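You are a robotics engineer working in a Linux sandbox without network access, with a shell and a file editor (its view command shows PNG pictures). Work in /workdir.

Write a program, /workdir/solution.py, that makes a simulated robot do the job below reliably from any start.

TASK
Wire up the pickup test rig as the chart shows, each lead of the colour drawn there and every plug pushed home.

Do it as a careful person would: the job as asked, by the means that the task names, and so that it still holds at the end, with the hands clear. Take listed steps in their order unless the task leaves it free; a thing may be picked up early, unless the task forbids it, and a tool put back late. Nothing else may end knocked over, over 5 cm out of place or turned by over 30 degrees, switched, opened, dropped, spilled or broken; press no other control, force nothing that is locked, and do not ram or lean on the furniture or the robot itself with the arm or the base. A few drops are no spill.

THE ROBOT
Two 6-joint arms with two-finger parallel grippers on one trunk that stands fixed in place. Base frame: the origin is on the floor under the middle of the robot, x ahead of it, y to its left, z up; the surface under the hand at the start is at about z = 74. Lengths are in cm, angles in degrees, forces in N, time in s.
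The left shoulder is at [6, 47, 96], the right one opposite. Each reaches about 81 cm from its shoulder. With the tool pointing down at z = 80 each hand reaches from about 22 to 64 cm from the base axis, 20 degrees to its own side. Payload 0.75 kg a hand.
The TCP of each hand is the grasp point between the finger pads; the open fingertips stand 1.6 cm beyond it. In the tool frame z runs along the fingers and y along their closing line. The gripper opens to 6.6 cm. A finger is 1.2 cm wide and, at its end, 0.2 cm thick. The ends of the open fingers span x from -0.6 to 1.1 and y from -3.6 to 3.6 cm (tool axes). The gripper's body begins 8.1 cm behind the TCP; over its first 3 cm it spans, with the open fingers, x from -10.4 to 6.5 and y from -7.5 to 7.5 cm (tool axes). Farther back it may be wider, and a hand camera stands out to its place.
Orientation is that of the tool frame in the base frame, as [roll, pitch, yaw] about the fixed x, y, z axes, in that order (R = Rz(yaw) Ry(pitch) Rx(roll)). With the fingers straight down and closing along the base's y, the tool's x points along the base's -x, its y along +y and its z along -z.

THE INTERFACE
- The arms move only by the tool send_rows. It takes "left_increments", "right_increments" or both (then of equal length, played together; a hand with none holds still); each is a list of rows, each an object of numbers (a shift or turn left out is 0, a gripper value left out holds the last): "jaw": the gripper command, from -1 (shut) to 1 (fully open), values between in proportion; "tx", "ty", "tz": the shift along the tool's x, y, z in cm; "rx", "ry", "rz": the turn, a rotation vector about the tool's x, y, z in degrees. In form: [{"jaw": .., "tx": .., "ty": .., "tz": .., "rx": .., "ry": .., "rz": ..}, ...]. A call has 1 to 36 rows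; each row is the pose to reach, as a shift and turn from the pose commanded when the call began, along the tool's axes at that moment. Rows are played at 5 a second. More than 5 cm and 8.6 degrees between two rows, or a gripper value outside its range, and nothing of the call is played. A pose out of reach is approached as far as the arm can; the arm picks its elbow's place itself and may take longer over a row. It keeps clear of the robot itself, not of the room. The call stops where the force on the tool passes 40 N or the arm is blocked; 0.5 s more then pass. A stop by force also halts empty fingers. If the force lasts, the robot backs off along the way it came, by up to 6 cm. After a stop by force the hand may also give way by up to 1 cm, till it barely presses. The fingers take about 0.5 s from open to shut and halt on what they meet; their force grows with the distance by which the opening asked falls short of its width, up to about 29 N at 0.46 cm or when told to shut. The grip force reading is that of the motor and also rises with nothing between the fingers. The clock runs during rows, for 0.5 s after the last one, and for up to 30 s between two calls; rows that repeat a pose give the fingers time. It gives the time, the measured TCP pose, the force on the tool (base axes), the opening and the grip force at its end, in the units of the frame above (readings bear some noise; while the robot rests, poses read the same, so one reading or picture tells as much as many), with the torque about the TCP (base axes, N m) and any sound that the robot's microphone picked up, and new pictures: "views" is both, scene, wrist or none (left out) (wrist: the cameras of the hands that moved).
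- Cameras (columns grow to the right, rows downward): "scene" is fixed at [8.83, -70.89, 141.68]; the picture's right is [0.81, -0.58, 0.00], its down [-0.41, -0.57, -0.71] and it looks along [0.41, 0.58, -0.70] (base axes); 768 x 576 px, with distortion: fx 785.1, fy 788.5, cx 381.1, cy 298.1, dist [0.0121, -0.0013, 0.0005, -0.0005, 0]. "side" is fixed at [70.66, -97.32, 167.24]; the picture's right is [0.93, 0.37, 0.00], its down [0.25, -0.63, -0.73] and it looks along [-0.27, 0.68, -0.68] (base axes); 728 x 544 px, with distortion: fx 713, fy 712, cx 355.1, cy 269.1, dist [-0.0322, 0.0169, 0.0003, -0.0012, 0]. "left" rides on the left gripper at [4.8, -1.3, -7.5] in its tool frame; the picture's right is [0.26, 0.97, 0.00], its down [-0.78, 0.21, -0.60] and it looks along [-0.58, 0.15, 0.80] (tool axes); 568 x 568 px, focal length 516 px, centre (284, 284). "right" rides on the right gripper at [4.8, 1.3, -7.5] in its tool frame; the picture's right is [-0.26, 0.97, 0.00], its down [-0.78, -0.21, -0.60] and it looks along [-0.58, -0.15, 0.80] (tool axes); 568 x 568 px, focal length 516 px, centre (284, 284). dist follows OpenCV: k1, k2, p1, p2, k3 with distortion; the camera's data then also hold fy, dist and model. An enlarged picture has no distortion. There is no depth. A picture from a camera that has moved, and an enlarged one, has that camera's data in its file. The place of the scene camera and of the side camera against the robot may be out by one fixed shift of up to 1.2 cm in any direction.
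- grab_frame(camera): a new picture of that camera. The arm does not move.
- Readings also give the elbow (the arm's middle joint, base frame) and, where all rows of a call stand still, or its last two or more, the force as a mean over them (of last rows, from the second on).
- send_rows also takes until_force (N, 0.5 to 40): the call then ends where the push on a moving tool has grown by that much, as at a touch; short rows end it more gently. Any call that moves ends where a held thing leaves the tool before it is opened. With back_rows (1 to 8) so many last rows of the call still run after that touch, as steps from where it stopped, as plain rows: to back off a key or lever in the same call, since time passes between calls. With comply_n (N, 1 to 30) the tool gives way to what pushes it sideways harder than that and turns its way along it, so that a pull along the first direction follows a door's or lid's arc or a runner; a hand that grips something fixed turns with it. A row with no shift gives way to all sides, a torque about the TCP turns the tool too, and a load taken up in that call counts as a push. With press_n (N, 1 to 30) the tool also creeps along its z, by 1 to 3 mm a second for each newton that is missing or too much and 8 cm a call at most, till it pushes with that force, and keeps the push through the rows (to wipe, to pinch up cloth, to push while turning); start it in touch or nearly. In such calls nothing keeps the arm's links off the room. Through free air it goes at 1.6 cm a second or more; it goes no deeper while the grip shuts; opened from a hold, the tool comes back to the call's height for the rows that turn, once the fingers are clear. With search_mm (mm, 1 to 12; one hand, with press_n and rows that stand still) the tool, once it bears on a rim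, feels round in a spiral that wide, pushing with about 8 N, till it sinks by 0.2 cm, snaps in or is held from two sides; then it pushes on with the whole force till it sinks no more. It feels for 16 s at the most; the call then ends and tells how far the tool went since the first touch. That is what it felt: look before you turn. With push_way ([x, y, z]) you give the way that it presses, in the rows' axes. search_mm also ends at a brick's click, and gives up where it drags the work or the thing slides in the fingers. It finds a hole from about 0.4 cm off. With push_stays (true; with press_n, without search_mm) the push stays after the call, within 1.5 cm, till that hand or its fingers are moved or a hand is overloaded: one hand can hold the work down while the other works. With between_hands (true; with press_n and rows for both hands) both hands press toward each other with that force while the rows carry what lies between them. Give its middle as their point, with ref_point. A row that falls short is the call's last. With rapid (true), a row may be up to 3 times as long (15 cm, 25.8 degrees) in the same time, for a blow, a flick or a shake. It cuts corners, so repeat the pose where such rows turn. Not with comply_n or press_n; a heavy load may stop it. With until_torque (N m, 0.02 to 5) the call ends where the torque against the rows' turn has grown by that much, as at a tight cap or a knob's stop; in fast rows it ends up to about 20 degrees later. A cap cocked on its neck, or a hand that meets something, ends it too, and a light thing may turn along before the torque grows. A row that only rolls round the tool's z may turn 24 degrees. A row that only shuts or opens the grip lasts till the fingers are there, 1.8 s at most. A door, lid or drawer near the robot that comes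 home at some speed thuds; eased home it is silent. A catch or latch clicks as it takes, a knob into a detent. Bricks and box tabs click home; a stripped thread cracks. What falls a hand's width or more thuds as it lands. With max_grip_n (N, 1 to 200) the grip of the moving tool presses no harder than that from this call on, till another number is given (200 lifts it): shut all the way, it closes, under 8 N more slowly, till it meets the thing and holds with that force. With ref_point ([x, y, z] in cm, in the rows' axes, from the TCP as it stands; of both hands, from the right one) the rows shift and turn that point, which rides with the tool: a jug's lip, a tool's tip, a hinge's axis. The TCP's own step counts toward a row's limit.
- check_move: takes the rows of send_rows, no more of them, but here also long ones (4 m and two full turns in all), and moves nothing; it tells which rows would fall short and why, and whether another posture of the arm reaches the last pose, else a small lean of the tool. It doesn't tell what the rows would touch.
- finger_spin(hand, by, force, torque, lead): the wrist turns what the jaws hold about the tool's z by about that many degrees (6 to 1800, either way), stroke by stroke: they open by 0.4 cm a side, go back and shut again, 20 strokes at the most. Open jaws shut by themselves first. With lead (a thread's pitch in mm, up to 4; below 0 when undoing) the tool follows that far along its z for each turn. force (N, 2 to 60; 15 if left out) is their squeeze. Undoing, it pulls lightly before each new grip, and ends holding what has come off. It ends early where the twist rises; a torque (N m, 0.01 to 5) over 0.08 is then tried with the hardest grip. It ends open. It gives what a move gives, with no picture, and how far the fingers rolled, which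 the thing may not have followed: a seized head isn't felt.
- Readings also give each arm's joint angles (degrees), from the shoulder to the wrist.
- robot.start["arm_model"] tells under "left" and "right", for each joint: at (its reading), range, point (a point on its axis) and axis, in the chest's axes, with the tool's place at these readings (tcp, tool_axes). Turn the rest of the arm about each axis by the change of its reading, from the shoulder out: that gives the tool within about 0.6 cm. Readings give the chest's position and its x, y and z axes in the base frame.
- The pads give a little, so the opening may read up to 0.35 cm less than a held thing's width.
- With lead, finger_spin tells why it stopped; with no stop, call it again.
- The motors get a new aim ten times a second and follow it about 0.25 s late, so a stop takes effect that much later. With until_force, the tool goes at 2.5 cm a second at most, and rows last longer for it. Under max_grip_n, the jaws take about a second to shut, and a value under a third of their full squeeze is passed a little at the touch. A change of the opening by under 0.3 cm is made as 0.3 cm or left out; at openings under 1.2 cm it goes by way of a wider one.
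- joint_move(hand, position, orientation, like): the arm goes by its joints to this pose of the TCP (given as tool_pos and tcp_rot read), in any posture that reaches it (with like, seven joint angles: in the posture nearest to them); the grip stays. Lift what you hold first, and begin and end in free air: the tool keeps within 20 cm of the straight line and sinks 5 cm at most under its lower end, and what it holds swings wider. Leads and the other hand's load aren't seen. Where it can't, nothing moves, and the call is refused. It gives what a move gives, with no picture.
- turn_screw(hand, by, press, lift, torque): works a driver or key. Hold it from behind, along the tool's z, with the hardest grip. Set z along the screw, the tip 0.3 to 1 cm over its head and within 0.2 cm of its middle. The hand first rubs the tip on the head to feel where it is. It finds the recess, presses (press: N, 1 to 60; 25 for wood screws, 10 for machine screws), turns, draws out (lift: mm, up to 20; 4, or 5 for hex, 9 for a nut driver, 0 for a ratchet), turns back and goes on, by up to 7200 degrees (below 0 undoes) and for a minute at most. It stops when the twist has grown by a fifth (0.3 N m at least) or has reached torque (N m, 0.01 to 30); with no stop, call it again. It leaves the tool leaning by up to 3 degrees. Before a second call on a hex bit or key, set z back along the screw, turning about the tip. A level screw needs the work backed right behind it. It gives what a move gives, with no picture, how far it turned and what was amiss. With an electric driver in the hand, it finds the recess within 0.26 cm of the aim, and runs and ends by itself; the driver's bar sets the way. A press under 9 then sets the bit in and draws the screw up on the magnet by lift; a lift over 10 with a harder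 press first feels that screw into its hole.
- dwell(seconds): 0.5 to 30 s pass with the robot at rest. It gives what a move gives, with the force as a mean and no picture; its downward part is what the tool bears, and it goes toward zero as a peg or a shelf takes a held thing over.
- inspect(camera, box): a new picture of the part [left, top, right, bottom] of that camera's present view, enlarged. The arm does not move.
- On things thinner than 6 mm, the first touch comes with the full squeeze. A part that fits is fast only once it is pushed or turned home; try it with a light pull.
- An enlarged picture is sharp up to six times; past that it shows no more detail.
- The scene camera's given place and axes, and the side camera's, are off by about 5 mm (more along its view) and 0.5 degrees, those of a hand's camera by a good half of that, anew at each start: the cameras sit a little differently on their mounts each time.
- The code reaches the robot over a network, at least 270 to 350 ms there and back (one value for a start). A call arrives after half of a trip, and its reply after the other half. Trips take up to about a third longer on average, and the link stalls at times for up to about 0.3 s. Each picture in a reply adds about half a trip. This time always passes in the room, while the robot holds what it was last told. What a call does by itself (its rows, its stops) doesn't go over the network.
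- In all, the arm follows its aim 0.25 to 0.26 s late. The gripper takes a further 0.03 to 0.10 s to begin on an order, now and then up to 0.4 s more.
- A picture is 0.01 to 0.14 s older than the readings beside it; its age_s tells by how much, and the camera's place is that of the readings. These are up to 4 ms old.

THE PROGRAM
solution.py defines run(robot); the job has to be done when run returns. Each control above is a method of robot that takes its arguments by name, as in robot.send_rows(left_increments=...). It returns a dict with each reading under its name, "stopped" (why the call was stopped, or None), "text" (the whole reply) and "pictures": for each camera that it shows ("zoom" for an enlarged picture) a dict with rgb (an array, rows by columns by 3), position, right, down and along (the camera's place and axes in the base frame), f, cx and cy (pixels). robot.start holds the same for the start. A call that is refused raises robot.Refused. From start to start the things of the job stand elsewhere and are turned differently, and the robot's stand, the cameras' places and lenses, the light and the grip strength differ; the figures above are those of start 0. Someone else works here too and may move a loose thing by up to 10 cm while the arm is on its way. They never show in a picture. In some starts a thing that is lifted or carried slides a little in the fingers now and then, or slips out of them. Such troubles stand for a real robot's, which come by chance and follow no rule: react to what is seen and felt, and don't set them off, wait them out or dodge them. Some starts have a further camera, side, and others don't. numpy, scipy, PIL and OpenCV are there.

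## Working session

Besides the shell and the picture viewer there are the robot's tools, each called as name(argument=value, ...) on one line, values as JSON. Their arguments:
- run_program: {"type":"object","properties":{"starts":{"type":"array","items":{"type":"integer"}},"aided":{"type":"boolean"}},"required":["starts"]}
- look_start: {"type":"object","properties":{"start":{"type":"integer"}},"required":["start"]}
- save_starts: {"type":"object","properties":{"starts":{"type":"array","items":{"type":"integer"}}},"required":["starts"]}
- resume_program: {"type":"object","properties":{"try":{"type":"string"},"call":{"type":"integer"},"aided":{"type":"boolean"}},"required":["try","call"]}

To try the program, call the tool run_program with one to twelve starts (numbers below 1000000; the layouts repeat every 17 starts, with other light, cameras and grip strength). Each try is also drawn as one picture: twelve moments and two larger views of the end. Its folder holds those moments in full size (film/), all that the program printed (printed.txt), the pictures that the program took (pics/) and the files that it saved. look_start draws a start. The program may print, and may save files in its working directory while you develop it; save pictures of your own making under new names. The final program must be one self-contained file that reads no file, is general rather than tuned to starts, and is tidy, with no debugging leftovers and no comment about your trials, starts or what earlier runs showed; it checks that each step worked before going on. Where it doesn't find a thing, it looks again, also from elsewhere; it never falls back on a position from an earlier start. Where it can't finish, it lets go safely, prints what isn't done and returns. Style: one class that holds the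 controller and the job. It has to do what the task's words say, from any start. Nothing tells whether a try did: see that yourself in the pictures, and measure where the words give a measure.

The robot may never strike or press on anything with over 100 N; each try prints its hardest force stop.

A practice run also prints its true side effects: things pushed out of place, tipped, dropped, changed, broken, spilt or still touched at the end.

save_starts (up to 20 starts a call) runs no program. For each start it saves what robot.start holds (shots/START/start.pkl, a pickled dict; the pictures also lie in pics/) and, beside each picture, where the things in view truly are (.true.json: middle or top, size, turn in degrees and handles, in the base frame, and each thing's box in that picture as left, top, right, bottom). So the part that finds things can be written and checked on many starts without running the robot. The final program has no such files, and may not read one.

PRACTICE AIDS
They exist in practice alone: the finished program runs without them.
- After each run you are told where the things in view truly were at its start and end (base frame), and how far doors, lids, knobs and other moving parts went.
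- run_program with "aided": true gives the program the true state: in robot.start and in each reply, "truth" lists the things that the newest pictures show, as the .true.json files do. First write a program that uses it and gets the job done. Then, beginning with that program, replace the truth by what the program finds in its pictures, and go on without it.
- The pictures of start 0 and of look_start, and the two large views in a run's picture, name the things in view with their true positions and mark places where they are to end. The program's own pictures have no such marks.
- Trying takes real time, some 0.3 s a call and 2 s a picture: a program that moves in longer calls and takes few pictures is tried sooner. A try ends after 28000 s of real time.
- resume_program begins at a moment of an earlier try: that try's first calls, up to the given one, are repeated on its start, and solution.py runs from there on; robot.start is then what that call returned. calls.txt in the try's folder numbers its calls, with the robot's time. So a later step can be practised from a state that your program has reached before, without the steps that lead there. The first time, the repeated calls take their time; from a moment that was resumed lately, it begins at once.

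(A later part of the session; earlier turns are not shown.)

```bash
cd /workdir/dev && cat plug.py core.py
```

```text
from vis import *
def ramp(x,a,b): return np.clip((x-a)/(b-a),0,1)
def paint(L,colour):
    """L: log colour less that of the wood"""
    u=L[...,0]-L[...,1]; w=L[...,2]-L[...,1]
    if colour=='red': return ramp(u,.25,.6)*ramp(w,-.45,-.18)
    if colour=='yellow': return ramp(w,-.2,-.5)*ramp(np.abs(u),.36,.24)
    if colour=='green': return ramp(u,-.3,-.6)*ramp(w,.55,.3)
    if colour=='blue': return ramp(w,.47,.66)*ramp(u,-.24,-.42)
    return ramp(L[...,1],-.2,-.5)*ramp(np.abs(u+.15),.4,.25)*np.maximum(ramp(w,.12,.25),ramp(L[...,1],-1,-1.4))*ramp(w,.85,.65)
def wood_colour(im):
    L=np.log(im.reshape(-1,3)+4.); u=L[:,0]-L[:,1]; w=L[:,2]-L[:,1]
    m=(u>.02)&(u<.35)&(w<-.12)&(w>-.75)&(L[:,1]>np.log(85))
    return np.median(L[m],0) if m.sum()>50 else np.log([175.,150,105])
def clear_of_fingers(v):
    m=np.ones(v.rgb.shape[:2],np.uint8)
    for sg in (-1,1):
        P=[(x,sg*(v.w/2+y),z) for z,xs,ys in ((1.65,(-.3,.88),(-.04,.3)),(-1.5,(-1,1.55),(-.04,1.3)),(-5,(-1.6,2.4),(-.04,3.5))) for x in xs for y in ys]
        cv2.fillConvexPoly(m,cv2.convexHull(v.project(np.array(P)@v.tool[:3,:3].T+v.tool[:3,3]).astype(np.int32)),0)
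    return m
def layers(v,colour,wood,blur,fingers=True,gloss=0):
    L=np.log(cv2.GaussianBlur(v.rgb.astype(np.float32),(0,0),blur)+4)-wood.astype(np.float32)
    seen=clear_of_fingers(v) if fingers else np.ones(L.shape[:2]); m=paint(L,colour)
    if gloss: m=cv2.morphologyEx((m*seen).astype(np.float32),cv2.MORPH_CLOSE,cv2.getStructuringElement(cv2.MORPH_ELLIPSE,(int(gloss)|1,)*2))
    return np.dstack([L,m,seen]).astype(np.float32)
def outline(colour,close=False):
    """rows: along, across, radius of the rim (0 on a flank), outward along, outward across, group"""
    pin,r=(1.0,.275) if colour=='red' else (1.4,.175); rows=[]; end=1.3+pin
    for sg in (-1,1):
        if close:
            rows+=[(a,sg*.62,0,0,sg,0) for a in np.linspace(-1.1,1.1,6)]
            rows+=[(1.34,sg*b,.6,1,0,1) for b in (.06,.24,.34)]+[(-1.3,sg*b,.64,-1,0,2) for b in (.44,.5)]
            rows+=[(a,sg*b,0,0,sg,3) for a,b in ((-1.6,.36),(-1.9,.325),(-2.2,.29))]
            rows+=[(1.3+pin*f,sg*r,0,0,sg,4) for f in (.35,.55,.75)]
            rows+=[(end,sg*r*.2,r*.5,1,0,5),(end-.08,sg*r*.7,0,.45,sg*.9,5)]
            continue
        rows+=[(a,sg*.63,0,0,sg,(sg+1)//2) for a in np.linspace(-1.1,1.1,6)]
        rows+=[(1.3,sg*b,.66,1,0,2) for b in (.36,.48)]+[(-1.3,sg*.48,.66,-1,0,3)]
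        rows+=[(a,sg*b,0,0,sg,3) for a,b in ((-1.7,.34),(-2.1,.29))]
        rows+=[(1.3+pin*f,sg*r,0,0,sg,4) for f in (.35,.55,.75)]+[(1.3+pin,sg*r*.3,r*.6,1,0,4)]
    return np.array(rows)
INSIDE=np.array([(a,b) for a in (-1,-.35,.35,1) for b in (-.4,0,.4)]+[(-1.6,0),(-2,0),(-2.5,0)])
def sample(im,uv):
    uv=uv.astype(np.float32)
    return np.concatenate([cv2.remap(im,p[...,0],p[...,1],cv2.INTER_LINEAR) if im.shape[2]<5 else
        np.dstack([cv2.remap(np.ascontiguousarray(im[...,:4]),p[...,0],p[...,1],cv2.INTER_LINEAR),cv2.remap(np.ascontiguousarray(im[...,4]),p[...,0],p[...,1],cv2.INTER_LINEAR)]) for p in np.array_split(uv,len(uv)//30000+1)])
def units(a): return a/np.linalg.norm(a,axis=-1,keepdims=True)
def likeness(views,ims,colour,C,A,band,parts=False,close=False):
    """how well plugs with middles C and axes A (toward the pin) fit the pictures"""
    a,b,rim,da,db,group=outline(colour,close).T; G=(group[:,None]==np.unique(group)).astype(float)
    fill=n_fill=edge=n_edge=0
    for v,im in zip(views,ims):
        S=units(np.cross(A,v.T[:3,3]-C)); N=np.cross(S,A)
        facing=np.sign(((v.T[:3,3]-C)[:,None]-a[:,None]*A[:,None])@A[:,:,None])[...,0]
        c=-da*facing*np.sqrt(np.maximum(rim**2-b**2,0))
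        at=lambda a,b,c=np.zeros(1):sample(im,v.project(C[:,None]+a[...,None]*A[:,None]+b[...,None]*S[:,None]+c[...,None]*N[:,None]))
        p=at(*INSIDE.T); fill=fill+(p[...,3]*p[...,4]).sum(1); n_fill=n_fill+p[...,4].sum(1)
        i,o=at(a-band*da,b-band*db,c),at(a+band*da,b+band*db,c); w=i[...,4]*o[...,4]
        d=np.linalg.norm(i[...,:3]-o[...,:3],axis=-1)
        edge=edge+(w*d/(d+.3))@G; n_edge=n_edge+w@G
    fill=fill/(n_fill+1); edge=(edge+.1)/(n_edge+.5)
    return np.c_[fill,edge] if parts else fill*np.exp(np.log(edge).mean(1))
def polish(score,C,A,moves,size,rounds=4):
    """pattern search; moves: rows of shift and change of axis"""
    D=np.array(np.meshgrid(*[(0,-1,1)]*len(moves))).reshape(len(moves),-1).T@moves
    for _ in range(40):
        Cs,As=C+size*D[:,:3],units(A+size*D[:,3:]); sc=score(Cs,As); k=sc.argmax(); C,A=Cs[k],As[k]
        if k==0:
            size/=2; rounds-=1
            if not rounds: break
    return C,A,sc[k]
def find_plugs(views,colour,wood,points,axes,moves,least=.3,most=6):
    depth=[np.median(np.linalg.norm(points-v.T[:3,3],axis=1)) for v in views]
    ims=[layers(v,colour,wood,max(.05*v.f[0]/d,.7),gloss=.8*v.f[0]/d) for v,d in zip(views,depth)]
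    fill=seen=0
    for v,im,d in zip(views,ims,depth):
        p=sample(cv2.GaussianBlur(im[...,3:],(0,0),.2*v.f[0]/d),v.project(points)[:,None])[:,0]; k=p[:,1]>.9; fill=fill+p[:,0]*k; seen=seen+k
    points=points[(fill>.6*seen)&(seen>0)]
    if not len(points): return []
    sc=np.array([likeness(views,ims,colour,points,np.tile(a,(len(points),1)),.22) for a in axes]); best=sc.max(0); out=[]
    for _ in range(most):
        k=best.argmax()
        if best[k]<least*.7: break
        A=axes[sc[:,k].argmax()]; C,A,q=polish(lambda C,A:likeness(views,ims,colour,C,A,.1),points[k],A,moves(A),.12)
        best[(np.linalg.norm(points-C,axis=1)<1.1)|(np.linalg.norm(points-points[k],axis=1)<.8)]=0
        if q>least and all(np.linalg.norm(C-p[0])>.9 for p in out): out.append((C,A,q))
    return sorted(out,key=lambda p:-p[2])
def grid(centre,half,step):
    return np.stack(np.meshgrid(*[c+np.arange(-(h//step),h//step+1)*step for c,h in zip(centre,half)]),-1).reshape(-1,3)
def flat_moves(A): return np.array([[1,0,0,0,0,0],[0,1,0,0,0,0],[0,0,0,-A[1]*.6,A[0]*.6,0]])
def free_moves(A):
    U=np.linalg.svd(A[None])[2][1:]; return np.r_[np.eye(3,6),np.c_[0*U,.6*U]]
FLAT=np.array([[np.cos(a),np.sin(a),0] for a in np.radians(np.arange(0,360,15))])
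def draw(v,im,C,A,colour,sc=1,close=False):
    a,b,rim,da,db,group=outline(colour,close).T; S=unit(np.cross(A,v.T[:3,3]-C)); N=np.cross(S,A)
    c=-da*np.sign((v.T[:3,3]-C-a[:,None]*A)@A)*np.sqrt(np.maximum(rim**2-b**2,0))
    for p in v.project(C+a[:,None]*A+b[:,None]*S+c[:,None]*N): cv2.circle(im,tuple(((p+.5)*sc*16-8).astype(int)),14,(255,0,255),-1,cv2.LINE_AA,4)
def held_plug(views,colour,wood,C0,A0,parts=False):
    """middle and axis, in the tool's axes, of the plug between the fingers; only edges that stay put in all views count"""
    v=views[0]; T=inv(v.tool)@v.T; Y=np.array([0,1.,0]); N0=np.cross(Y,A0)
    ims=[layers(u,colour,wood,1.1,False,35)[...,:4] for u in views]
    a,b,rim,da,db,group=outline(colour,True).T; G=(group[:,None]==np.unique(group)).astype(float); G/=G.sum(0); band=np.array([.08,.05,.14,.07,.04,.045])[group.astype(int)]
    core=a.max()-np.arange(.07,.6,.075)
    def score(C,A,parts=False):
        S=units(np.cross(A,T[:3,3]-C)); N=np.cross(S,A); facing=np.sign(((T[:3,3]-C)[:,None]-a[:,None]*A[:,None])@A[:,:,None])[...,0]
        c=-da*facing*np.sqrt(np.maximum(rim**2-b**2,0))
        at=lambda a,b,c=np.zeros(1):v.project(C[:,None]+a[...,None]*A[:,None]+b[...,None]*S[:,None]+c[...,None]*N[:,None],T)
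        i,o,m=at(a-band*da,b-band*db,c),at(a+band*da,b+band*db,c),at(*INSIDE.T)
        d=np.exp(np.mean([np.log(.03+np.linalg.norm((sample(im,i)-sample(im,o))[...,:3],axis=-1)) for im in ims],0))
        edge=(d/(d+.4))@G; fill=np.mean([sample(im,m)[...,3].mean(1) for im in ims],0)
        m=at(core,0*core); broken=np.mean([np.linalg.norm(np.diff(sample(im,m)[...,:3],axis=1),axis=-1).max(1) for im in ims],0)
        if parts: return fill,edge,broken
        return np.sqrt(fill)*np.exp(np.log(edge).mean(1)-.5*np.minimum(broken,.6)-.02*np.log1p((A@N0/.07)**2)-.02*(A[:,1]/.03)**2)
    P=grid((0,0,0),(1.21,.21,0),.06); Cs=C0+P[:,:2]@np.array([A0,Y]); out=[]
    for turn in np.radians(np.arange(-30,31,3)):
        A=rotv(Y*turn)@A0; sc=score(Cs,np.tile(A,(len(Cs),1))); out.append((sc.max(),Cs[sc.argmax()],A))
    res=[polish(score,C,A,np.array([[*A,0,0,0],[*Y,0,0,0],[0,0,0,*np.cross(Y,A)*.8],[0,0,0,*Y*.3]]),.03,3) for _,C,A in sorted(out,key=lambda o:-o[0])[:3]]
    best=max(res,key=lambda r:r[2])
    if parts: print(score(best[0][None],best[1][None],True),np.array([o[0] for o in out]).round(2))
    return best
def hole_pixel(v,S,wide):
    """the dark hole in its bright ring that is seen nearest to where S should be"""
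    im,ok,X=v.plan(S,(2,2),S[2],40); g=cv2.GaussianBlur(np.log(im.min(2)+4),(0,0),2.5)
    ring=[np.roll(g,np.round(19*heading(a)[:2]).astype(int),(0,1)) for a in range(0,360,30)]
    off=np.linalg.norm(v.project(X)-v.project(S),axis=-1)/v.f[0]*np.linalg.norm(S-v.T[:3,3])
    sc=(np.sort(ring,0)[2:8].mean(0)-cv2.filter2D(g,-1,disc(0,.19,40)))*ok*np.exp(-.5*(off/wide)**2)
    i,j=np.unravel_index(sc.argmax(),sc.shape); near=np.linalg.norm(X-X[i,j],axis=-1)<.25
    sc=(cv2.filter2D(g,-1,disc(.36,.56,40))-cv2.filter2D(g,-1,disc(0,.2,40)))*ok*near
    i,j=np.unravel_index(sc.argmax(),sc.shape); return v.project(X[i,j]),sc[i,j]
def cord_in_fingers(v,colour,wood):
    """how clearly a cord of this colour runs out of the shut fingers, on the camera's side"""
    im=layers(v,colour,wood,1.5,False)[...,:4]; T=inv(v.tool)@v.T; X=[]
    for y in np.arange(-.3,.31,.1):
        for z in (-.5,.3,1.1):
            for slope in np.arange(-.6,.61,.05):
                X.append([[(x,y+slope*(x-.6)+side,z+.35*x) for x in np.linspace(1.6,3.4,10)] for side in (-.36,0,.36)])
    X=np.array(X); p=sample(im,v.project(X.reshape(len(X),-1,3),T)).reshape(len(X),3,-1,4)
    d=np.linalg.norm(p[:,::2,:,:3]-p[:,1:2,:,:3],axis=-1).min(1)
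    return (p[:,1,:,3]*d/(d+.3)).mean(1).max()
FINGER=np.array([(-.2,0,1.6),(.8,0,1.6),(.8,.12,1.6),(1,.85,.6)])
def finger_shift(views):
    """where the open fingertips are seen, from where the camera's place would put them (tool axes)"""
    v=views[0]; T=inv(v.tool)@v.T; im=np.median([np.log(cv2.GaussianBlur(u.rgb.astype(np.float32),(0,0),.8)+4) for u in views],0)
    P,N=[],[]
    for sg in (-1,1):
        K=FINGER*[1,sg,1]+[0,sg*v.w/2,0]; uv=v.project(K,T)
        for i,j in ((0,1),(2,3)):
            n=unit((uv[j]-uv[i])[::-1]*[1,-1]); n*=np.sign(n@(uv[i]-uv.mean(0)))
            for f in np.linspace(.08,.92,8): P.append(K[i]+f*(K[j]-K[i])); N.append(n)
    def score(D,band):
        uv=v.project(D[:,None]+P,T); d=(sample(im,uv+band*np.array(N))-sample(im,uv-band*np.array(N))).mean(2).clip(0)
        return np.log((d/(d+.5)).reshape(len(D),4,-1).mean(2)+.05).mean(1)
    D=grid((0,0,0),(.7,.5,.9),.06); D=D[score(D,4).argmax()]
    for step in (.03,.01):
        D=grid(D,[step*7.1]*3,step); sc=score(D,1.3); D=D[sc.argmax()]
    return D,np.exp(sc.max())
from lib0 import *
from ik import *
from plug import *
TABLE=74.0; G=np.array([.05,0,1.0])
SIDE={'left':1,'right':-1}
BAND=np.array([.1,.68,.42,.2,.22,.25]); SAG=np.array([0,-.14,-.11,-.8,-.3,0])
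STIFF=np.array([1.8,5.3,4.6,1.0,1.0,.5])
def links(h,q):
    a=np.radians(q)*SG[h]; A0=Rz(a[0]); A=A0@Ry(a[1]); B=A@Ry(a[2]); B2=B@Rz(a[3]); C=B2@Ry(a[4])@Rz(a[5])
    p1=SH[h]; p2=p1+A@[5.955,0,30]; p3=p2+B[:,2]*L2
    return np.array([A0[:,2],A[:,1],A[:,1],B[:,2],B2[:,1],C[:,2]])*SG[h][:,None],np.array([p1,p1,p2,p2,p3,p3]),pose(C,p3+C[:,2]*L3)
def jac(h,q,point=(0,0,0)):
    ax,pt,T=links(h,q); p=T[:3,:3]@point+T[:3,3]
    return np.r_[np.radians(np.cross(ax,p-pt)).T,ax.T]
def grav(h,q):
    ax,pt,T=links(h,q); p1,p2,p3=pt[1],pt[2],pt[4]
    ms=[(0.8,p1+.7*(p2-p1),1),(0.35,p2+.35*(p3-p2),2),(0.42,p2+.83*(p3-p2),3),(0.75,p3+.47*(T[:3,3]-p3)+T[:3,:3]@[-.7,0,0],5)]
    return np.array([sum(np.cross(c-pt[j],[0,0,-9.81*m])@ax[j] for m,c,k in ms if k>=j) for j in range(6)])/100
def twist(A,B):
    return np.r_[B[:3,3]-A[:3,3],Rot.from_matrix(B[:3,:3]@A[:3,:3].T).as_rotvec(degrees=True)]
def small(x): return pose(rotv(np.radians(x[:3])),x[3:6])
def row(D,jaw=None):
    r=dict(zip(('tx','ty','tz','rx','ry','rz'),map(float,np.r_[D[:3,3],Rot.from_matrix(D[:3,:3]).as_rotvec(degrees=True)])))
    if jaw is not None: r['jaw']=float(jaw)
    return r
def jaw_for(w): return float(np.clip(2*w/6.6-1,-1,1))
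class Fail(Exception): pass
class Core(Rec):
    def __init__(s,robot):
        Rec.__init__(s,robot)
        s.cal={h:np.zeros(18) for h in SH}; s.obs={h:[] for h in SH}
        s.cmd={h:s.q(h)+SAG*grav(h,s.q(h)) for h in SH}; s.bias={h:np.zeros(6) for h in SH}; s.way={h:np.zeros(6) for h in SH}
        s.wood={}; s.memo={}; s.filled=[]; s.tips={h:np.zeros(3) for h in SH}; s.snapped=False
        s.mount={h:inv(s.T(h))@View(robot.start['pictures'][h]).T for h in SH} if len(robot.start.get('pictures',{}))>2 else None
    STATE=('cal','obs','cmd','bias','way','mount','rig','wood','memo','filled','tips')
    def dump(s,name): pickle.dump({k:getattr(s,k) for k in s.STATE},open(name,'wb')); say('dump',name,'after call',len(s.log)-1)
    def restore(s,f): s.__dict__.update(pickle.load(open(f,'rb')))
    def q(s,h):
        q=q6(s.last,h); J=jac(h,q); W=np.r_[[100]*3,[30]*3]
        return q+np.linalg.lstsq(np.r_[J*W[:,None],30*np.eye(6)],np.r_[twist(fk(h,q),s.T(h))*W,np.zeros(6)],rcond=None)[0]
    def base(s,h,x=None):
        x=s.cal[h] if x is None else x
        C=pose(np.eye(3),[45,0,TOP]); return C@small(x[12:18])@inv(C)
    def tool(s,h,q=None):
        return s.base(h)@fk(h,(s.q(h) if q is None else q)+s.cal[h][:6])@pose(np.eye(3),s.tips[h])
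    def camera(s,h,q,Tc,x=None):
        x=s.cal[h] if x is None else x
        return s.base(h,x)@fk(h,q+x[:6])@inv(fk(h,q))@Tc@small(x[6:12])
    def solve(s,h,T,near=None,reach=59.8):
        qs,d=ik(h,inv(s.base(h))@T@pose(np.eye(3),-s.tips[h])); near=s.q(h) if near is None else near
        qs=[q-s.cal[h][:6] for q in qs]; qs=[q for q in qs if (q>LO+4).all() and (q<HI-4).all()]
        return min(qs,key=lambda q:np.abs(q-near)@[0,0,0,1,1,.5]) if qs and 15<d<reach else None
    def place(s,h,q,p,point=(0,0,0)):
        q=q.copy()
        for _ in range(8):
            T=s.tool(h,q); J=jac(h,q,point)[:3,:3]; e=p-T[:3,:3]@point-T[:3,3]
            if np.linalg.norm(e)<.002: break
            q[:3]+=np.clip(np.linalg.solve(J.T@J+1e-4*np.eye(3),J.T@e),-12,12); q[2]=max(q[2],24)
        return q
    def play(s,cs,jaw=None,hold=1,**k):
        cs={h:list(c)+[c[-1]]*hold for h,c in cs.items()}
        for i in range(0,len(next(iter(cs.values()))),36):
            o=s.call('send_rows',**{h+'_increments':[row(inv(fk(h,s.cmd[h]))@fk(h,c),jaw) for c in cs[h][i:i+36]] for h in cs},**k)
            o['cut']=bool(o['stopped']) or 'out of reach' in o['text']
            for h in cs: s.cmd[h]=s.q(h) if o['cut'] else cs[h][i:i+36][-1].copy()
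            odd=[l for l in o['text'].split('\n') if not l.startswith(('left','right','time','chest','stops so'))]
            if odd: say('   TEXT',odd)
            s.snapped|='snap' in o['text']
            if o['stopped']: raise Fail(o['stopped'])
            if o['cut']: break
        return o
    def pace(s,cs,cm=3.5,deg=7.5):
        """resample the hands' paths, which run in step, into rows"""
        u=np.linspace(0,1,61); at=lambda c,x,xs:np.array([np.interp(x,xs,c[:,j]) for j in range(6)]).T
        cs={h:at(np.array([s.cmd[h],*c]),u,np.linspace(0,1,len(c)+1)) for h,c in cs.items()}; step=np.full(60,1e-6)
        for h,c in cs.items():
            Ts=[fk(h,q) for q in c]; d=np.array([twist(a,b) for a,b in zip(Ts,Ts[1:])])
            step=np.max([step,np.linalg.norm(d[:,:3],axis=1)/cm,np.linalg.norm(d[:,3:],axis=1)/deg,np.abs(np.diff(c,axis=0)).max(1)/12],0)
        cost=np.r_[0,np.cumsum(step)]; n=int(np.ceil(cost[-1])); x=np.linspace(0,cost[-1],n+1)[1:]
        if n>2: x=np.r_[x[0]/2,x[:-1],(x[-2]+x[-1]*2)/3,x[-1]]
        return {h:at(c,x,cost) for h,c in cs.items()}
    def travel(s,paths,jaw=None,cm=3.5,hold=1,**k):
        cs={}; ways={}; still={}
        for h,qs in paths.items():
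            q=s.q(h); way=s.way[h].copy(); prev=q.copy(); cs[h]=[]
            for t in qs:
                d=t-prev; m=np.abs(d)>[.02,.03,.03,.25,.15,.25]; way[m]=np.sign(d[m]); prev[m]=t[m]
                cs[h].append(t+SAG*grav(h,t)+way*BAND+s.bias[h])
            still[h]=prev==q; ways[h]=way
            for c in cs[h]: c[still[h]]=s.cmd[h][still[h]]
        o=s.play(s.pace(cs,cm),jaw,hold,**k)
        for h,qs in paths.items():
            if o['cut']: continue
            q=s.q(h); s.way[h]=ways[h]
            if np.abs(q-qs[-1]).max()>6: say('   POSTURE',h,q,qs[-1])
            else: s.bias[h]=np.where(still[h],s.bias[h],np.clip(s.cmd[h]-q-SAG*grav(h,q)-ways[h]*BAND,-1,1))
        return o
    def at(s,h,point=G): return (s.tool(h)@[*point,1])[:3]
    def posture(s,h,p,az,tilt,point=G,**k):
        R=lean(az,tilt); return s.solve(h,pose(R,p-R@point),**k)
    def move(s,h,p,az,tilt,via=(),**k):
        q=s.posture(h,p,az,tilt)
        if q is None: raise RuntimeError(f'out of reach {h} {p} {az} {tilt}')
        return s.travel({h:s.route(h,q,via,G)},**k)
    def grip(s,h,width,n=2,**k):
        s.play({h:[s.cmd[h]]},jaw_for(width),n,**k); return s.last[h+'_gripper_width']
    def route(s,h,q1,via=(),point=(0,0,0),turn=(0,1)):
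        """wrist joints go evenly; the point follows the polyline"""
        q0=s.q(h); at=lambda q:(s.tool(h,q)@[*point,1])[:3]
        P=np.array([at(q0),*via,at(q1)]); L=np.r_[0,np.cumsum(np.linalg.norm(np.diff(P,axis=0),axis=1)+1e-6)]
        n=int(max(L[-1]/1.5,np.abs(q1-q0)[3:].max()/4/(turn[1]-turn[0]),1)); out=[]; q=q0
        for f in np.arange(1,n+1)/n:
            g=np.clip((f-turn[0])/(turn[1]-turn[0]),0,1)
            q=s.place(h,np.r_[q[:3],q0[3:]+(q1-q0)[3:]*g],np.array([np.interp(f*L[-1],L,P[:,i]) for i in range(3)]),point); out.append(q)
        out[-1]=q1; return out
    def line(s,h,q1):
        q0=s.q(h); n=int(np.abs(q1-q0).max()/4)+1
        return [q0+(q1-q0)*k/n for k in range(1,n+1)]
    def settle(s,h,p,point=(0,0,0),wrist=None,tol=.06,n=5):
        es=[]
        for k in range(n+1):
            q=s.q(h); e=p-(s.tool(h,q)@[*point,1])[:3]
            es.append(round(float(np.linalg.norm(e)),2))
            if es[-1]<tol or k==n: break
            if wrist is not None: q[3:]=np.where(np.abs(wrist-q[3:])>.6,wrist,q[3:])
            s.travel({h:[s.place(h,q,p,point)]})
    def look(s,h,o=None,box=None):
        if box is not None: p=s.call('inspect',camera=h,box=[int(b) for b in box])['pictures']['zoom']
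        else: p=(o or s.call('grab_frame',camera=h))['pictures'][h]
        v=View(p); v.q=s.q(h); v.raw=v.T; v.h=h; v.w=s.last[h+'_gripper_width']; v.T=s.camera(h,v.q,v.raw)
        M=s.memo.setdefault('mounts'+h,[]); M.append((inv(fk(h,v.q))@v.raw)[:3,3]); s.mount[h][:3,3]=np.median(M,0); v.tool=v.T@inv(s.mount[h]@small(s.cal[h][6:12]))@pose(np.eye(3),s.tips[h])
        s.nview=getattr(s,'nview',0)+1; os.makedirs('views',exist_ok=True)
        pickle.dump(dict(v.__dict__,rgb=None,call=len(s.log)-1),open(f'views/{s.nview:03d}.pkl','wb')); cv2.imwrite(f'views/{s.nview:03d}.png',v.rgb[:,:,::-1])
        v.n=s.nview
        return v
    def learn(s,h,v,max_deg):
        X=sockets(s.rig); sp=ring_spots(v,s.rig,(19,22)); M=match_sockets(v,X,sp,max_deg,1.0)
        if len(M)<4: say('few',len(M)); return False
        I,J=np.array(M).T; s.obs[h].append((v.q,v.raw,X[I],(sp[J,:2]-v.c)/v.f))
        def f(x):
            r=[]
            for q,raw,X,n in s.obs[h]:
                T=s.camera(h,q,raw,x); d=(X-T[:3,3])@T[:3,:3]; r.append((d[:,:2]/d[:,2:]-n).ravel()*516/.5)
            r=np.concatenate(r); r=np.sign(r)*np.sqrt(2*np.log1p(r*r/8)*4)
            return np.r_[r,x/np.r_[.5,.25,.25,3,3,3,[.25]*3,[.3]*3,.3,.3,.7,1.5,1.5,1]]
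        e0=f(s.cal[h])[-18-2*len(I):-18]; r=least_squares(f,s.cal[h],method='lm'); s.cal[h]=r.x
        say('learn',h,len(M),'before',round(np.sqrt((e0**2).mean())/2,2),'rms',round(r.fun[:-18].std()/2,2)); return True
    def aimed(s,h,aim,dist,turn,tilt):
        r=aim-SH[h]; Rm=lean(np.degrees(np.arctan2(r[1],r[0]))+turn,tilt); C=s.mount[h]
        return pose(Rm,aim-dist*(Rm@C[:3,2])-Rm@C[:3,3])
    def calibrate(s,h):
        sg=SIDE[h]; vs=[]
        for turn,tilt in [(0,0),(-50,-12),(-100,-28),(0,18),(50,-12),(100,-28)]:
            for back in (0,3,6,9,12):
                aim=np.array([*s.rig,TOP]); aim[:2]+=unit(SH[h][:2]-s.rig)*(back+2)
                T=s.aimed(h,aim,27,turn*sg,tilt); q=s.solve(h,T,near=np.array([0,0,0,0,60,0]),reach=58.5)
                if q is not None: break
            else: say('skip',turn,tilt); continue
            o=s.travel({h:s.line(h,q)},hold=2,views='wrist')
            vs.append(s.look(h,o)); s.learn(h,vs[-1],9 if len(s.obs[h])<3 else 4)
        D,sc=finger_shift(s.survey(h,(0,))+vs); s.tips[h]=D; say('tips',h,D,sc)
    def park(s,h):
        q=s.solve(h,pose(lean(0,0),[36,62*SIDE[h],105]),near=np.array([0,0,0,0,60,0])); s.travel({h:s.line(h,q)},cm=4.5)
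    def sync(s,h):
        q=s.cmd[h]; T=fk(h,q)
        s.call('joint_move',hand=h,position=list(T[:3,3]),orientation=list(Rot.from_matrix(T[:3,:3]).as_euler('xyz',degrees=True)),like=[q[0],q[1],0,*q[2:]])
    def setup(s):
        for h in SH: s.park(h); s.sync(h)
        v=View(s.call('grab_frame',camera='scene')['pictures']['scene']); c,_=rig_rough(v)
        sp=ring_spots(v,c,(16,19)); M=match_sockets(v,sockets(c),sp,3); I,J=np.array(M).T
        s.rig=c+(v.hit(sp[J,:2],TOP)-sockets(c)[I]).mean(0)[:2]; say('rig',s.rig,len(M))
    def shot(s,p,half=14,cam='side'):
        if not hasattr(s,'fixed'): s.fixed={}
        if cam not in s.fixed:
            try: s.fixed[cam]=View(s.call('grab_frame',camera=cam)['pictures'][cam])
            except s.r.Refused: s.fixed[cam]=None
        if s.fixed[cam] is None: return s.shot(p,half,'scene')
        v=s.fixed[cam]; uv=v.project(p); r=half*v.f[0]/np.linalg.norm(p-v.T[:3,3]); H,W=v.rgb.shape[:2]; r=min(r,H/2-1)
        uv=np.clip(uv,r,[W-r,H-r]); im=s.call('inspect',camera=cam,box=[int(x) for x in (*(uv-r),*(uv+r))])['pictures']['zoom']['rgb']
        s.nshot=getattr(s,'nshot',0)+1; os.makedirs('shots',exist_ok=True); cv2.imwrite(f'shots/{s.nshot:03d}.png',cv2.resize(im[:,:,::-1],(560,560),interpolation=cv2.INTER_AREA))
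```

```bash
cd /workdir/dev && cat job.py e19.py build.py
```

```text
from core import *
UP=np.array([0,0,1.]); OTHER={'left':'right','right':'left'}; TILT=50
AXIS=np.array([np.sin(np.radians(TILT)),0,np.cos(np.radians(TILT))]); G_TABLE=np.array([.15,0,1.25]); G_CORD=np.array([.2,0,.2]); CORNER=np.array([.75,0,1.55])
NEUTRAL=np.array([0,0,0,0,60,0])
WIRING=[('yellow','pM','sM','left'),('blue','sN','pN','left'),('green','sB','pB','right'),('black','tO','aI','left'),('black','tI','vO','right'),('black','sO','vI','right'),('red','bat','aP','left')]
HAND=np.array([(x,sg*y,z) for xs,y,zs in (((-3,3),7.6,(-8.1,-11.1)),((-10.4,-7,6.5),2.3,(-8.1,-12)),((-1.5,2),4.2,(-4.5,)),((-3.5,3.5),3.5,(-15,-20))) for x in xs for z in zs for sg in (-1,1)])
def grasp_frame(A,y,axis=AXIS):
    """tool orientation that has the plug's axis A along `axis` and closes along y"""
    y=unit(y-A*(y@A)); axis=unit(axis*[1,0,1]); return np.c_[A,y,np.cross(A,y)]@np.c_[axis,[0,1,0],np.cross(axis,[0,1,0])].T
def pin_length(colour): return 1.0 if colour=='red' else 1.4
def tilt_of(A): return np.degrees(np.arctan2(A[0],A[2]))
class Job(Core):
    def socket(s,name): return np.array([*(s.rig+SOCK[name]),TOP])
    def room(s,R,p,point=G):
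        """how far the hand's body stays from the robot's platform, the rig and the chart"""
        x,y,z=(p+(HAND-point)@R.T).T; dx,dy=x-s.rig[0],np.abs(y-s.rig[1])
        platform=np.maximum(x-17,z-83.3); rig=np.max([np.abs(dx)-15.5,dy-18,z-79],0); chart=np.max([(16+(z-TABLE)/2-dx)*.9,dy-21,z-102],0)
        return min(platform.min(),rig.min(),chart.min())
    def survey(s,h,dxs=(-13,0,13),dy=27):
        vs=[]
        for dx in dxs:
            aim=np.array([s.rig[0]+dx,s.rig[1]+SIDE[h]*dy,TABLE])
            for tilt in (-25,-15,-5,5,15):
                q=s.solve(h,s.aimed(h,aim,34,0,tilt),near=NEUTRAL,reach=58.5)
                if q is not None: vs.append(s.look(h,s.travel({h:s.line(h,q)},jaw=1,hold=2,views='wrist'))); break
        if h not in s.wood: s.wood[h]=wood_colour(np.array([v.rgb for v in vs]))
        return vs
    def joints(s,h,R,p,point=G,**k): return s.solve(h,pose(R,p-R@point),**k)
    def within(s,h,R,p,point):
        """p, drawn toward the shoulder till the hand reaches it"""
        while s.joints(h,R,p,point,reach=59) is None and np.linalg.norm((p-SH[h])[:2])>50: p=p-unit((p-SH[h])*[1,1,0])*.5
        return p
    def path(s,h,R,p,point=G,via=(),near=None,turn=(0,1)):
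        q=s.joints(h,R,p,point,near=near)
        if q is None: raise Fail(f'out of reach {h} {p}')
        return s.route(h,q,via,point,turn)
    def goto(s,h,R,p,point=G,via=(),near=None,turn=(0,1),**k): return s.travel({h:s.path(h,R,p,point,via,near,turn)},**k)
    def nudge(s,h,d,**k): return s.travel({h:s.route(h,s.place(h,s.q(h),s.at(h)+d,G),[],G)},**k)
    def holds(s,h): return .8<s.last[h+'_gripper_width']<1.5 and s.last[h+'_grip_force']>8
    def holding(s,h):
        if not s.holds(h): raise Fail(f'no plug in the {h} hand: '+str(s.last[h+'_gripper_width']))
    def pinches(s,h,colour,o=None):
        if s.last[h+'_gripper_width']>.8: return False
        v=s.look(h,o); sc=cord_in_fingers(v,colour,s.wood[h]); say('  cord',v.n,sc,s.last[h+'_gripper_width']); return sc>.55
    def pick_frame(s,h,C,A):
        """the hand may come askew, since the shutting fingers turn the plug, and roll a little round the plug"""
        for cost,skew,roll in sorted((abs(k)/10+abs(r)/3.5,k,r) for k in range(-35,36,5) for r in range(-20,21,5)):
            B=rotv(UP*np.radians(skew))@A; R=grasp_frame(B,rotv(B*np.radians(roll))@np.cross(B,UP))
            if s.room(R,C,G_TABLE)>1.2 and all(s.joints(h,R,C+UP*z,G_TABLE,reach=59.3) is not None for z in (0,6)): return cost,R,(skew,roll)
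        return 99,None,None
    def pick(s,h,colour,C,A):
        for k,lift in enumerate((6,2.5)):
            _,R,how=s.pick_frame(h,C,A)
            if R is None: raise Fail('plug out of reach')
            s.goto(h,R,C+UP*lift,G_TABLE,[] if k else [C+UP*16],None if k else NEUTRAL,(0,1 if k else .7),jaw=jaw_for(3.0+abs(how[0])/50),hold=2); v=s.look(h)
            P=find_plugs([v],colour,s.wood[h],grid(C,(1.7,1.7,0),.2),FLAT[FLAT@A>.7],flat_moves,.4); say('  pick view',v.n,how,[(p[0]-C,round(p[1]@A,2),round(p[2],2)) for p in P[:2]])
            if not P: raise Fail('plug gone')
            C,A,_=P[0]
        aim=C-A*.1
        s.settle(h,aim+UP*1,G_TABLE,None,.1,2); s.settle(h,aim-UP*.15,G_TABLE,None,.15,1); s.grip(h,0)
        T=inv(s.tool(h)); A=unit(np.cross(UP,s.tool(h)[:3,1])); s.held=((T@[*C,1])[:3]*[1,0,1],unit(T[:3,:3]@A*[1,0,1])); s.show(h,'closed'); say('  held',s.held[0],tilt_of(s.held[1]))
        s.holding(h); s.nudge(h,UP*8,cm=2.5); s.holding(h)
    def from_table(s,N,colour):
        sg=SIDE[N]
        for dy in (27,37,20):
            vs=s.survey(N,dy=dy); points=grid([s.rig[0]+2,s.rig[1]+33*sg,74.6],(29,15,0),.3)
            P=find_plugs(vs,colour,s.wood[N],points[points[:,0]>20.5],FLAT,flat_moves,.5); say(' ',[(p[0][:2],round(azimuth(p[1])),round(p[2],2)) for p in P])
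            if P: break
        else: raise Fail('no plug')
        C,A,_=min(P,key=lambda p:s.pick_frame(N,*p[:2])[0]-15*p[2]); s.pick(N,colour,C,A)
    def hanging(s,h,colour,guess,azs,half,back):
        vs=[]
        for az in azs:
            R=lean(az,TILT); vs.append(s.look(h,s.goto(h,R,s.within(h,R,guess-back*heading(az),G),jaw=1,hold=3,views='wrist')))
        P=find_plugs(vs,colour,s.wood[h],grid(guess,half,.3),[-UP],free_moves,.45)
        say('  hanging',[v.n for v in vs],[(p[0]-guess,p[1],round(p[2],2)) for p in P[:2]])
        if not P: raise Fail('no hanging plug')
        return P[0][:2]
    def hand_cord(s,N,colour):
        F=OTHER[N]; sg=SIDE[N]; H=np.array([s.rig[0]-7,5*sg,0]); p=s.at(N); p[2]=0; aF=70*sg; RF=lean(aF,70)
        s.goto(N,lean(-70*sg,TILT),H+UP*121,via=[p+UP*max(100,s.at(N)[2]),[min(p[0],s.rig[0]+6),p[1],117]]); s.holding(N)
        B,A=s.hanging(F,colour,H+heading(-70*sg)*4+UP*99,(55*sg,75*sg),(6,6,6),12); p=B-A*4+UP*3.4
        s.goto(F,RF,p-heading(aF)*4,G_CORD,jaw=1)
        s.goto(F,RF,p,G_CORD,cm=2); s.grip(F,0); s.dangle=B-s.at(F,G_CORD)
        o=s.goto(F,RF,p-heading(aF)*7+UP*8,G_CORD,via=[p-heading(aF)*6],views='wrist',hold=2)
        if not s.pinches(F,colour,o): raise Fail('no cord')
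    def take_hanging(s,N,colour,p):
        """the other hand holds the cord at p; take the plug that hangs under it"""
        F=OTHER[N]; sg=SIDE[N]; aF=70*sg; RF=lean(aF,70); aN=-70*sg
        p=s.within(F,RF,p,G_CORD); s.goto(F,RF,p,G_CORD)
        B,A=s.hanging(N,colour,p+s.dangle,(-40*sg,-80*sg),(4,4,3),8)
        R=grasp_frame(A,heading(aN+90)); aim=B-A*.1
        s.goto(N,R,aim-heading(aN)*3.5,jaw=jaw_for(3.6))
        s.goto(N,R,aim,cm=1.5); s.settle(N,aim,G,None,.15,2)
        T=inv(s.tool(N)); s.held=((T@[*B,1])[:3]*[1,0,1],unit(T[:3,:3]@A*[1,0,1])); s.grip(N,0); s.show(N,'took'); s.holding(N)
        s.grip(F,3); p=s.at(F,G_CORD); s.goto(F,RF,p-heading(aF)*16+UP*8,G_CORD,via=[p-heading(aF)*6])
    def approach(s,h,name):
        S=s.socket(name); best=(-99,None)
        for az in azimuth(S-SH[h])+np.arange(-60,61,5):
            qs=[s.posture(h,S+UP*z,az,TILT,near=NEUTRAL,reach=59.6) for z in (1.3,8)]
            if any(q is None for q in qs) or s.room(lean(az,TILT),S+UP*1.3)<.5: continue
            room=2
            for other in s.filled:
                d=s.socket(other)-S; back,across=-d@heading(az),abs(d@heading(az+90))
                if -2<back<16: room=min(room,across-min(2.2+.25*back,4.4))
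            score=10*room+min(min(abs(q[4]) for q in qs),30)/3-abs(az+55*SIDE[h])/20
            if score>best[0]: best=(score,az,room,qs[0])
        say('  approach',name,best); return best[1]
    def upright(s,az): return grasp_frame(-UP,heading(az+90),s.held[1])
    def give(s,h,q,tip):
        """joint offsets, for each newton, that make the tip push straight down"""
        return jac(h,q,tip)[:3].T@-UP*np.degrees(1)/100/STIFF
    def stroke(s,h,p,tip,wrist,force=2):
        """up, and down again onto p, so that the three big joints all slide"""
        q=s.place(h,np.r_[s.q(h)[:3],wrist[0]],p,tip); q1=s.place(h,q,p+UP*1.2,tip); q3=s.place(h,q,p-UP*.6,tip); way=np.sign(q-q1); way[0]=1; way[3:]=0
        off=np.r_[(SAG*grav(h,q)+s.bias[h]+way*BAND)[:3],wrist[1]-wrist[0]]
        q2=q1-way*[.9,2.4,2.2,0,0,0]; mix=lambda a,b,fs:[a+(b-a)*f+off for f in fs]; q4=q3+s.give(h,q,tip)*force
        rise=[(s.cmd[h]+q1+off)/2+(q1-q)*.7,q1+off+(q1-q)*.7]
        s.play({h:rise+mix(q1,q2,(1,1))+mix(q2,q1,(.35,.7,1))+mix(q1,q,(.33,.66,1))+mix(q,q3,(.5,1))+mix(q3,q4,(.5,1))},hold=1); s.way[h][:3]=way[:3]
        return s.at(h,tip)
    def enter(s,h,name,colour,az):
        S=s.socket(name); pin=pin_length(colour)
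        for again in range(2):
            C,A=s.held; tip=C+A*(1.3+pin); R=s.upright(az)
            vs=[s.look(h,s.goto(h,R,S+UP*z,tip,cm=2.5,hold=2,views='wrist')) for z in (4.4,2.7,1.2)][::-1]; v=vs[0]; s.holding(h)
            C,A,sc=held_plug(vs,colour,s.wood[h],C,A); say('  in hand',v.n,C,'was',s.held[0],'tilt',tilt_of(A),tilt_of(s.held[1]),np.degrees(A[1]),sc); tip=C+A*(1.3+pin)
            turned=abs(tilt_of(A)-tilt_of(s.held[1])); s.held=C,A
            if turned<5: break
        seen=inv(v.T)@v.tool@[*tip,1]
        uv,sc=hole_pixel(v,S); o,d=v.T[:3,3],unit(v.ray(uv)); S1=o+d*((S-o)@d) if sc>.5 else S; say('  hole',S1-S,sc,'lean',s.tool(h)[:3,:3]@A)
        wrist=s.q(h)[3:],s.cmd[h][3:].copy(); along=unit(d*[1,1,0]); across=np.cross(UP,along)
        aim=S1+across*.9*SIDE[h]; P=s.stroke(h,aim,tip,wrist); v=s.look(h); shift=(aim-P)*[.7,.7,0]; Pv=(v.T@seen)[:3]
        uv,sc=hole_pixel(v,S1); H=P+v.hit(uv,Pv[2])-Pv; s.loc=loc=lambda e:np.array([e@along,e@across,e[2]]); say('  ref',v.n,'stroke err',loc(aim-P),'hole',loc(H-S1),sc)
        cells=grid((0,0,0),(.8,.5,0),.04); odds=(1+(cells[:,0]/.2)**2+(cells[:,1]/.1)**2)**-2.5; cells=H+cells[:,:1]*along+cells[:,1:2]*across
        near=np.exp(-.5*(np.linalg.norm(cells[:,None]-cells,axis=2)/.12)**2)
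        for k in range(10):
            aim=cells[(near@odds).argmax()]; P=s.stroke(h,aim+shift,tip,wrist); say('  try',loc(aim-H)[:2],'got',loc(P-H)); s.holding(h)
            if P[2]<H[2]-.17: break
            if k%3==2: s.look(h)
            odds*=1-.85*np.exp(-(np.linalg.norm((cells-P)[:,:2],axis=1)/.11)**4); shift=shift+(aim-P)*[1,1,0]*max(.3,1/(k+2))
        else: raise Fail('no entry')
        return np.r_[P[:2],H[2]],tip
    def bear(s,h,q,tip,force):
        """hold posture q and push down with this force"""
        now=s.q(h); way=np.where(np.abs(q-now)>.1,np.sign(q-now),0)
        c=q+SAG*grav(h,q)+s.bias[h]+way*BAND+s.give(h,q,tip)*force; s.way[h]=way; n=max(3,int(np.abs(c-s.cmd[h]).sum()/6)+1)
        return s.play({h:[s.cmd[h]+(c-s.cmd[h])*(k+1)/n for k in range(n)]},hold=1)
    def push(s,h,H,tip,steps):
        R0=s.tool(h)[:3,:3]
        for rock,ahead,f in steps:
            q=s.joints(h,R0@rotv([0,np.radians(rock),0]),np.r_[H[:2],s.at(h,tip)[2]-ahead],tip,reach=59.98)
            if q is None: continue
            s.bear(h,q,tip,f); say('   push',rock,f,s.loc(s.at(h,tip)-H),s.last[h+'_contact_force'],s.last[h+'_gripper_width'])
            if s.snapped: break
        s.bear(h,s.q(h),tip,0)
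    def push_shoulder(s,h,H,colour):
        """take the plug by its sleeve, so that the fingertips bear on the end of its body"""
        s.grip(h,2); top=H+UP*(2.6+.65); s.settle(h,top+UP*.8,CORNER,None,.1,2); s.settle(h,top+UP*.2,CORNER,None,.1,2); s.grip(h,0); s.show(h,'sleeve'); s.look(h)
        s.push(h,H,CORNER,((0,.5,8),(0,.2,17),(0,.2,23),(3,.2,20),(-3,.2,20),(0,.2,27))); s.look(h)
    def insert(s,h,name,colour,az):
        H,tip=s.enter(h,name,colour,az); s.snapped=False; s.filled.append(name)
        s.push(h,H,tip,((0,.45,7),(0,.2,15),(0,.2,19),(4,.3,14),(-4,.3,14))[:s.npush])
        if not s.snapped: s.look(h); s.push_shoulder(h,H,colour)
        if not s.snapped: say('NO SNAP',name)
        s.grip(h,2.2); s.nudge(h,UP*4-heading(az)*4,cm=2)
    npush=5
    def first_end(s,N,colour,name):
        F=OTHER[N]; sg=SIDE[N]; S=s.socket(name); RF=lean(70*sg,70); p=s.within(F,RF,S+heading(-105*sg)*9+UP*19,G_CORD); az=s.approach(N,name)
        s.travel({N:s.path(N,s.upright(az),S+UP*7,G,[S+UP*24]),F:s.path(F,RF,p,G_CORD,[p+UP*10])})
        if not s.pinches(F,colour): raise Fail('cord lost')
        s.insert(N,name,colour,az)
        s.goto(N,lean(az,TILT),S+UP*13-heading(az)*10)
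    def second_end(s,N,colour,name):
        az=s.approach(N,name); S=s.socket(name)
        s.goto(N,s.upright(az),S+UP*7,via=[S+UP*12]); s.insert(N,name,colour,az)
        s.goto(N,lean(az,TILT),S+UP*28-heading(az)*12,via=[S+UP*12-heading(az)*10])
    def withdraw(s,h):
        s.grip(h,4); p=s.at(h)
        if p[2]<105: s.nudge(h,UP*(106-p[2])-unit((p-SH[h])*[1,1,0])*min(8,np.linalg.norm((p-SH[h])[:2])-30))
        s.park(h)
    def wire(s,colour,a,b,N):
        F=OTHER[N]; sg=SIDE[N]
        if a not in s.filled:
            if not s.holds(N):
                if s.pinches(F,colour): s.withdraw(N); s.take_hanging(N,colour,np.array([s.rig[0]-7,0,118]))
                else: s.from_table(N,colour)
            elif s.last[F+'_gripper_width']<.8: s.withdraw(F)
            s.hand_cord(N,colour); s.first_end(N,colour,a)
        if not s.holds(N):
            if not s.pinches(F,colour): raise Fail('loose end')
            s.take_hanging(N,colour,s.socket(a)+[-7,0,20])
        s.second_end(N,colour,b)
    def work(s,wiring=WIRING):
        for colour,a,b,N in wiring:
            if b in s.filled: continue
            say('==',colour,a,b,N,'t',s.last['time']); s.dump(f'before_{a}.pkl')
            for attempt in range(4):
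                try: s.wire(colour,a,b,N); break
                except Fail as e:
                    say('FAIL',e,'call',len(s.log)-1,'t',s.last['time'],s.last['left_gripper_width'],s.last['right_gripper_width']); s.dump(f'fail_{len(s.log)-1}.pkl'); s.look(N); s.look(OTHER[N]); s.shot(s.socket(a)+UP*8,28)
                    if b in s.filled or 'loose end' in str(e): break
                    if not s.holds(N): s.grip(N,3); s.nudge(N,UP*max(2,95-s.at(N)[2]))
            if b not in s.filled or attempt:
                for h in SH: s.withdraw(h)
            s.shot(np.array([*s.rig,84]),22); s.save()
        for h in SH: s.withdraw(h)
        say('filled',len(s.filled),s.filled,s.last['time'])
def run(robot):
    s=Job(robot); s.setup()
    for h in SH: s.calibrate(h); s.park(h)
    s.npush=3
    s.work([WIRING[k] for k in (1,2,3,6)])
import sys,re
out=''
for f in sys.argv[1:]:
    out+=re.sub(r'(?m)^from (lib0|vis|ik|off|kin|core|plug|job) import \*\n','',open(f).read())+'\n'
open('/workdir/solution.py','w').write(out)
```

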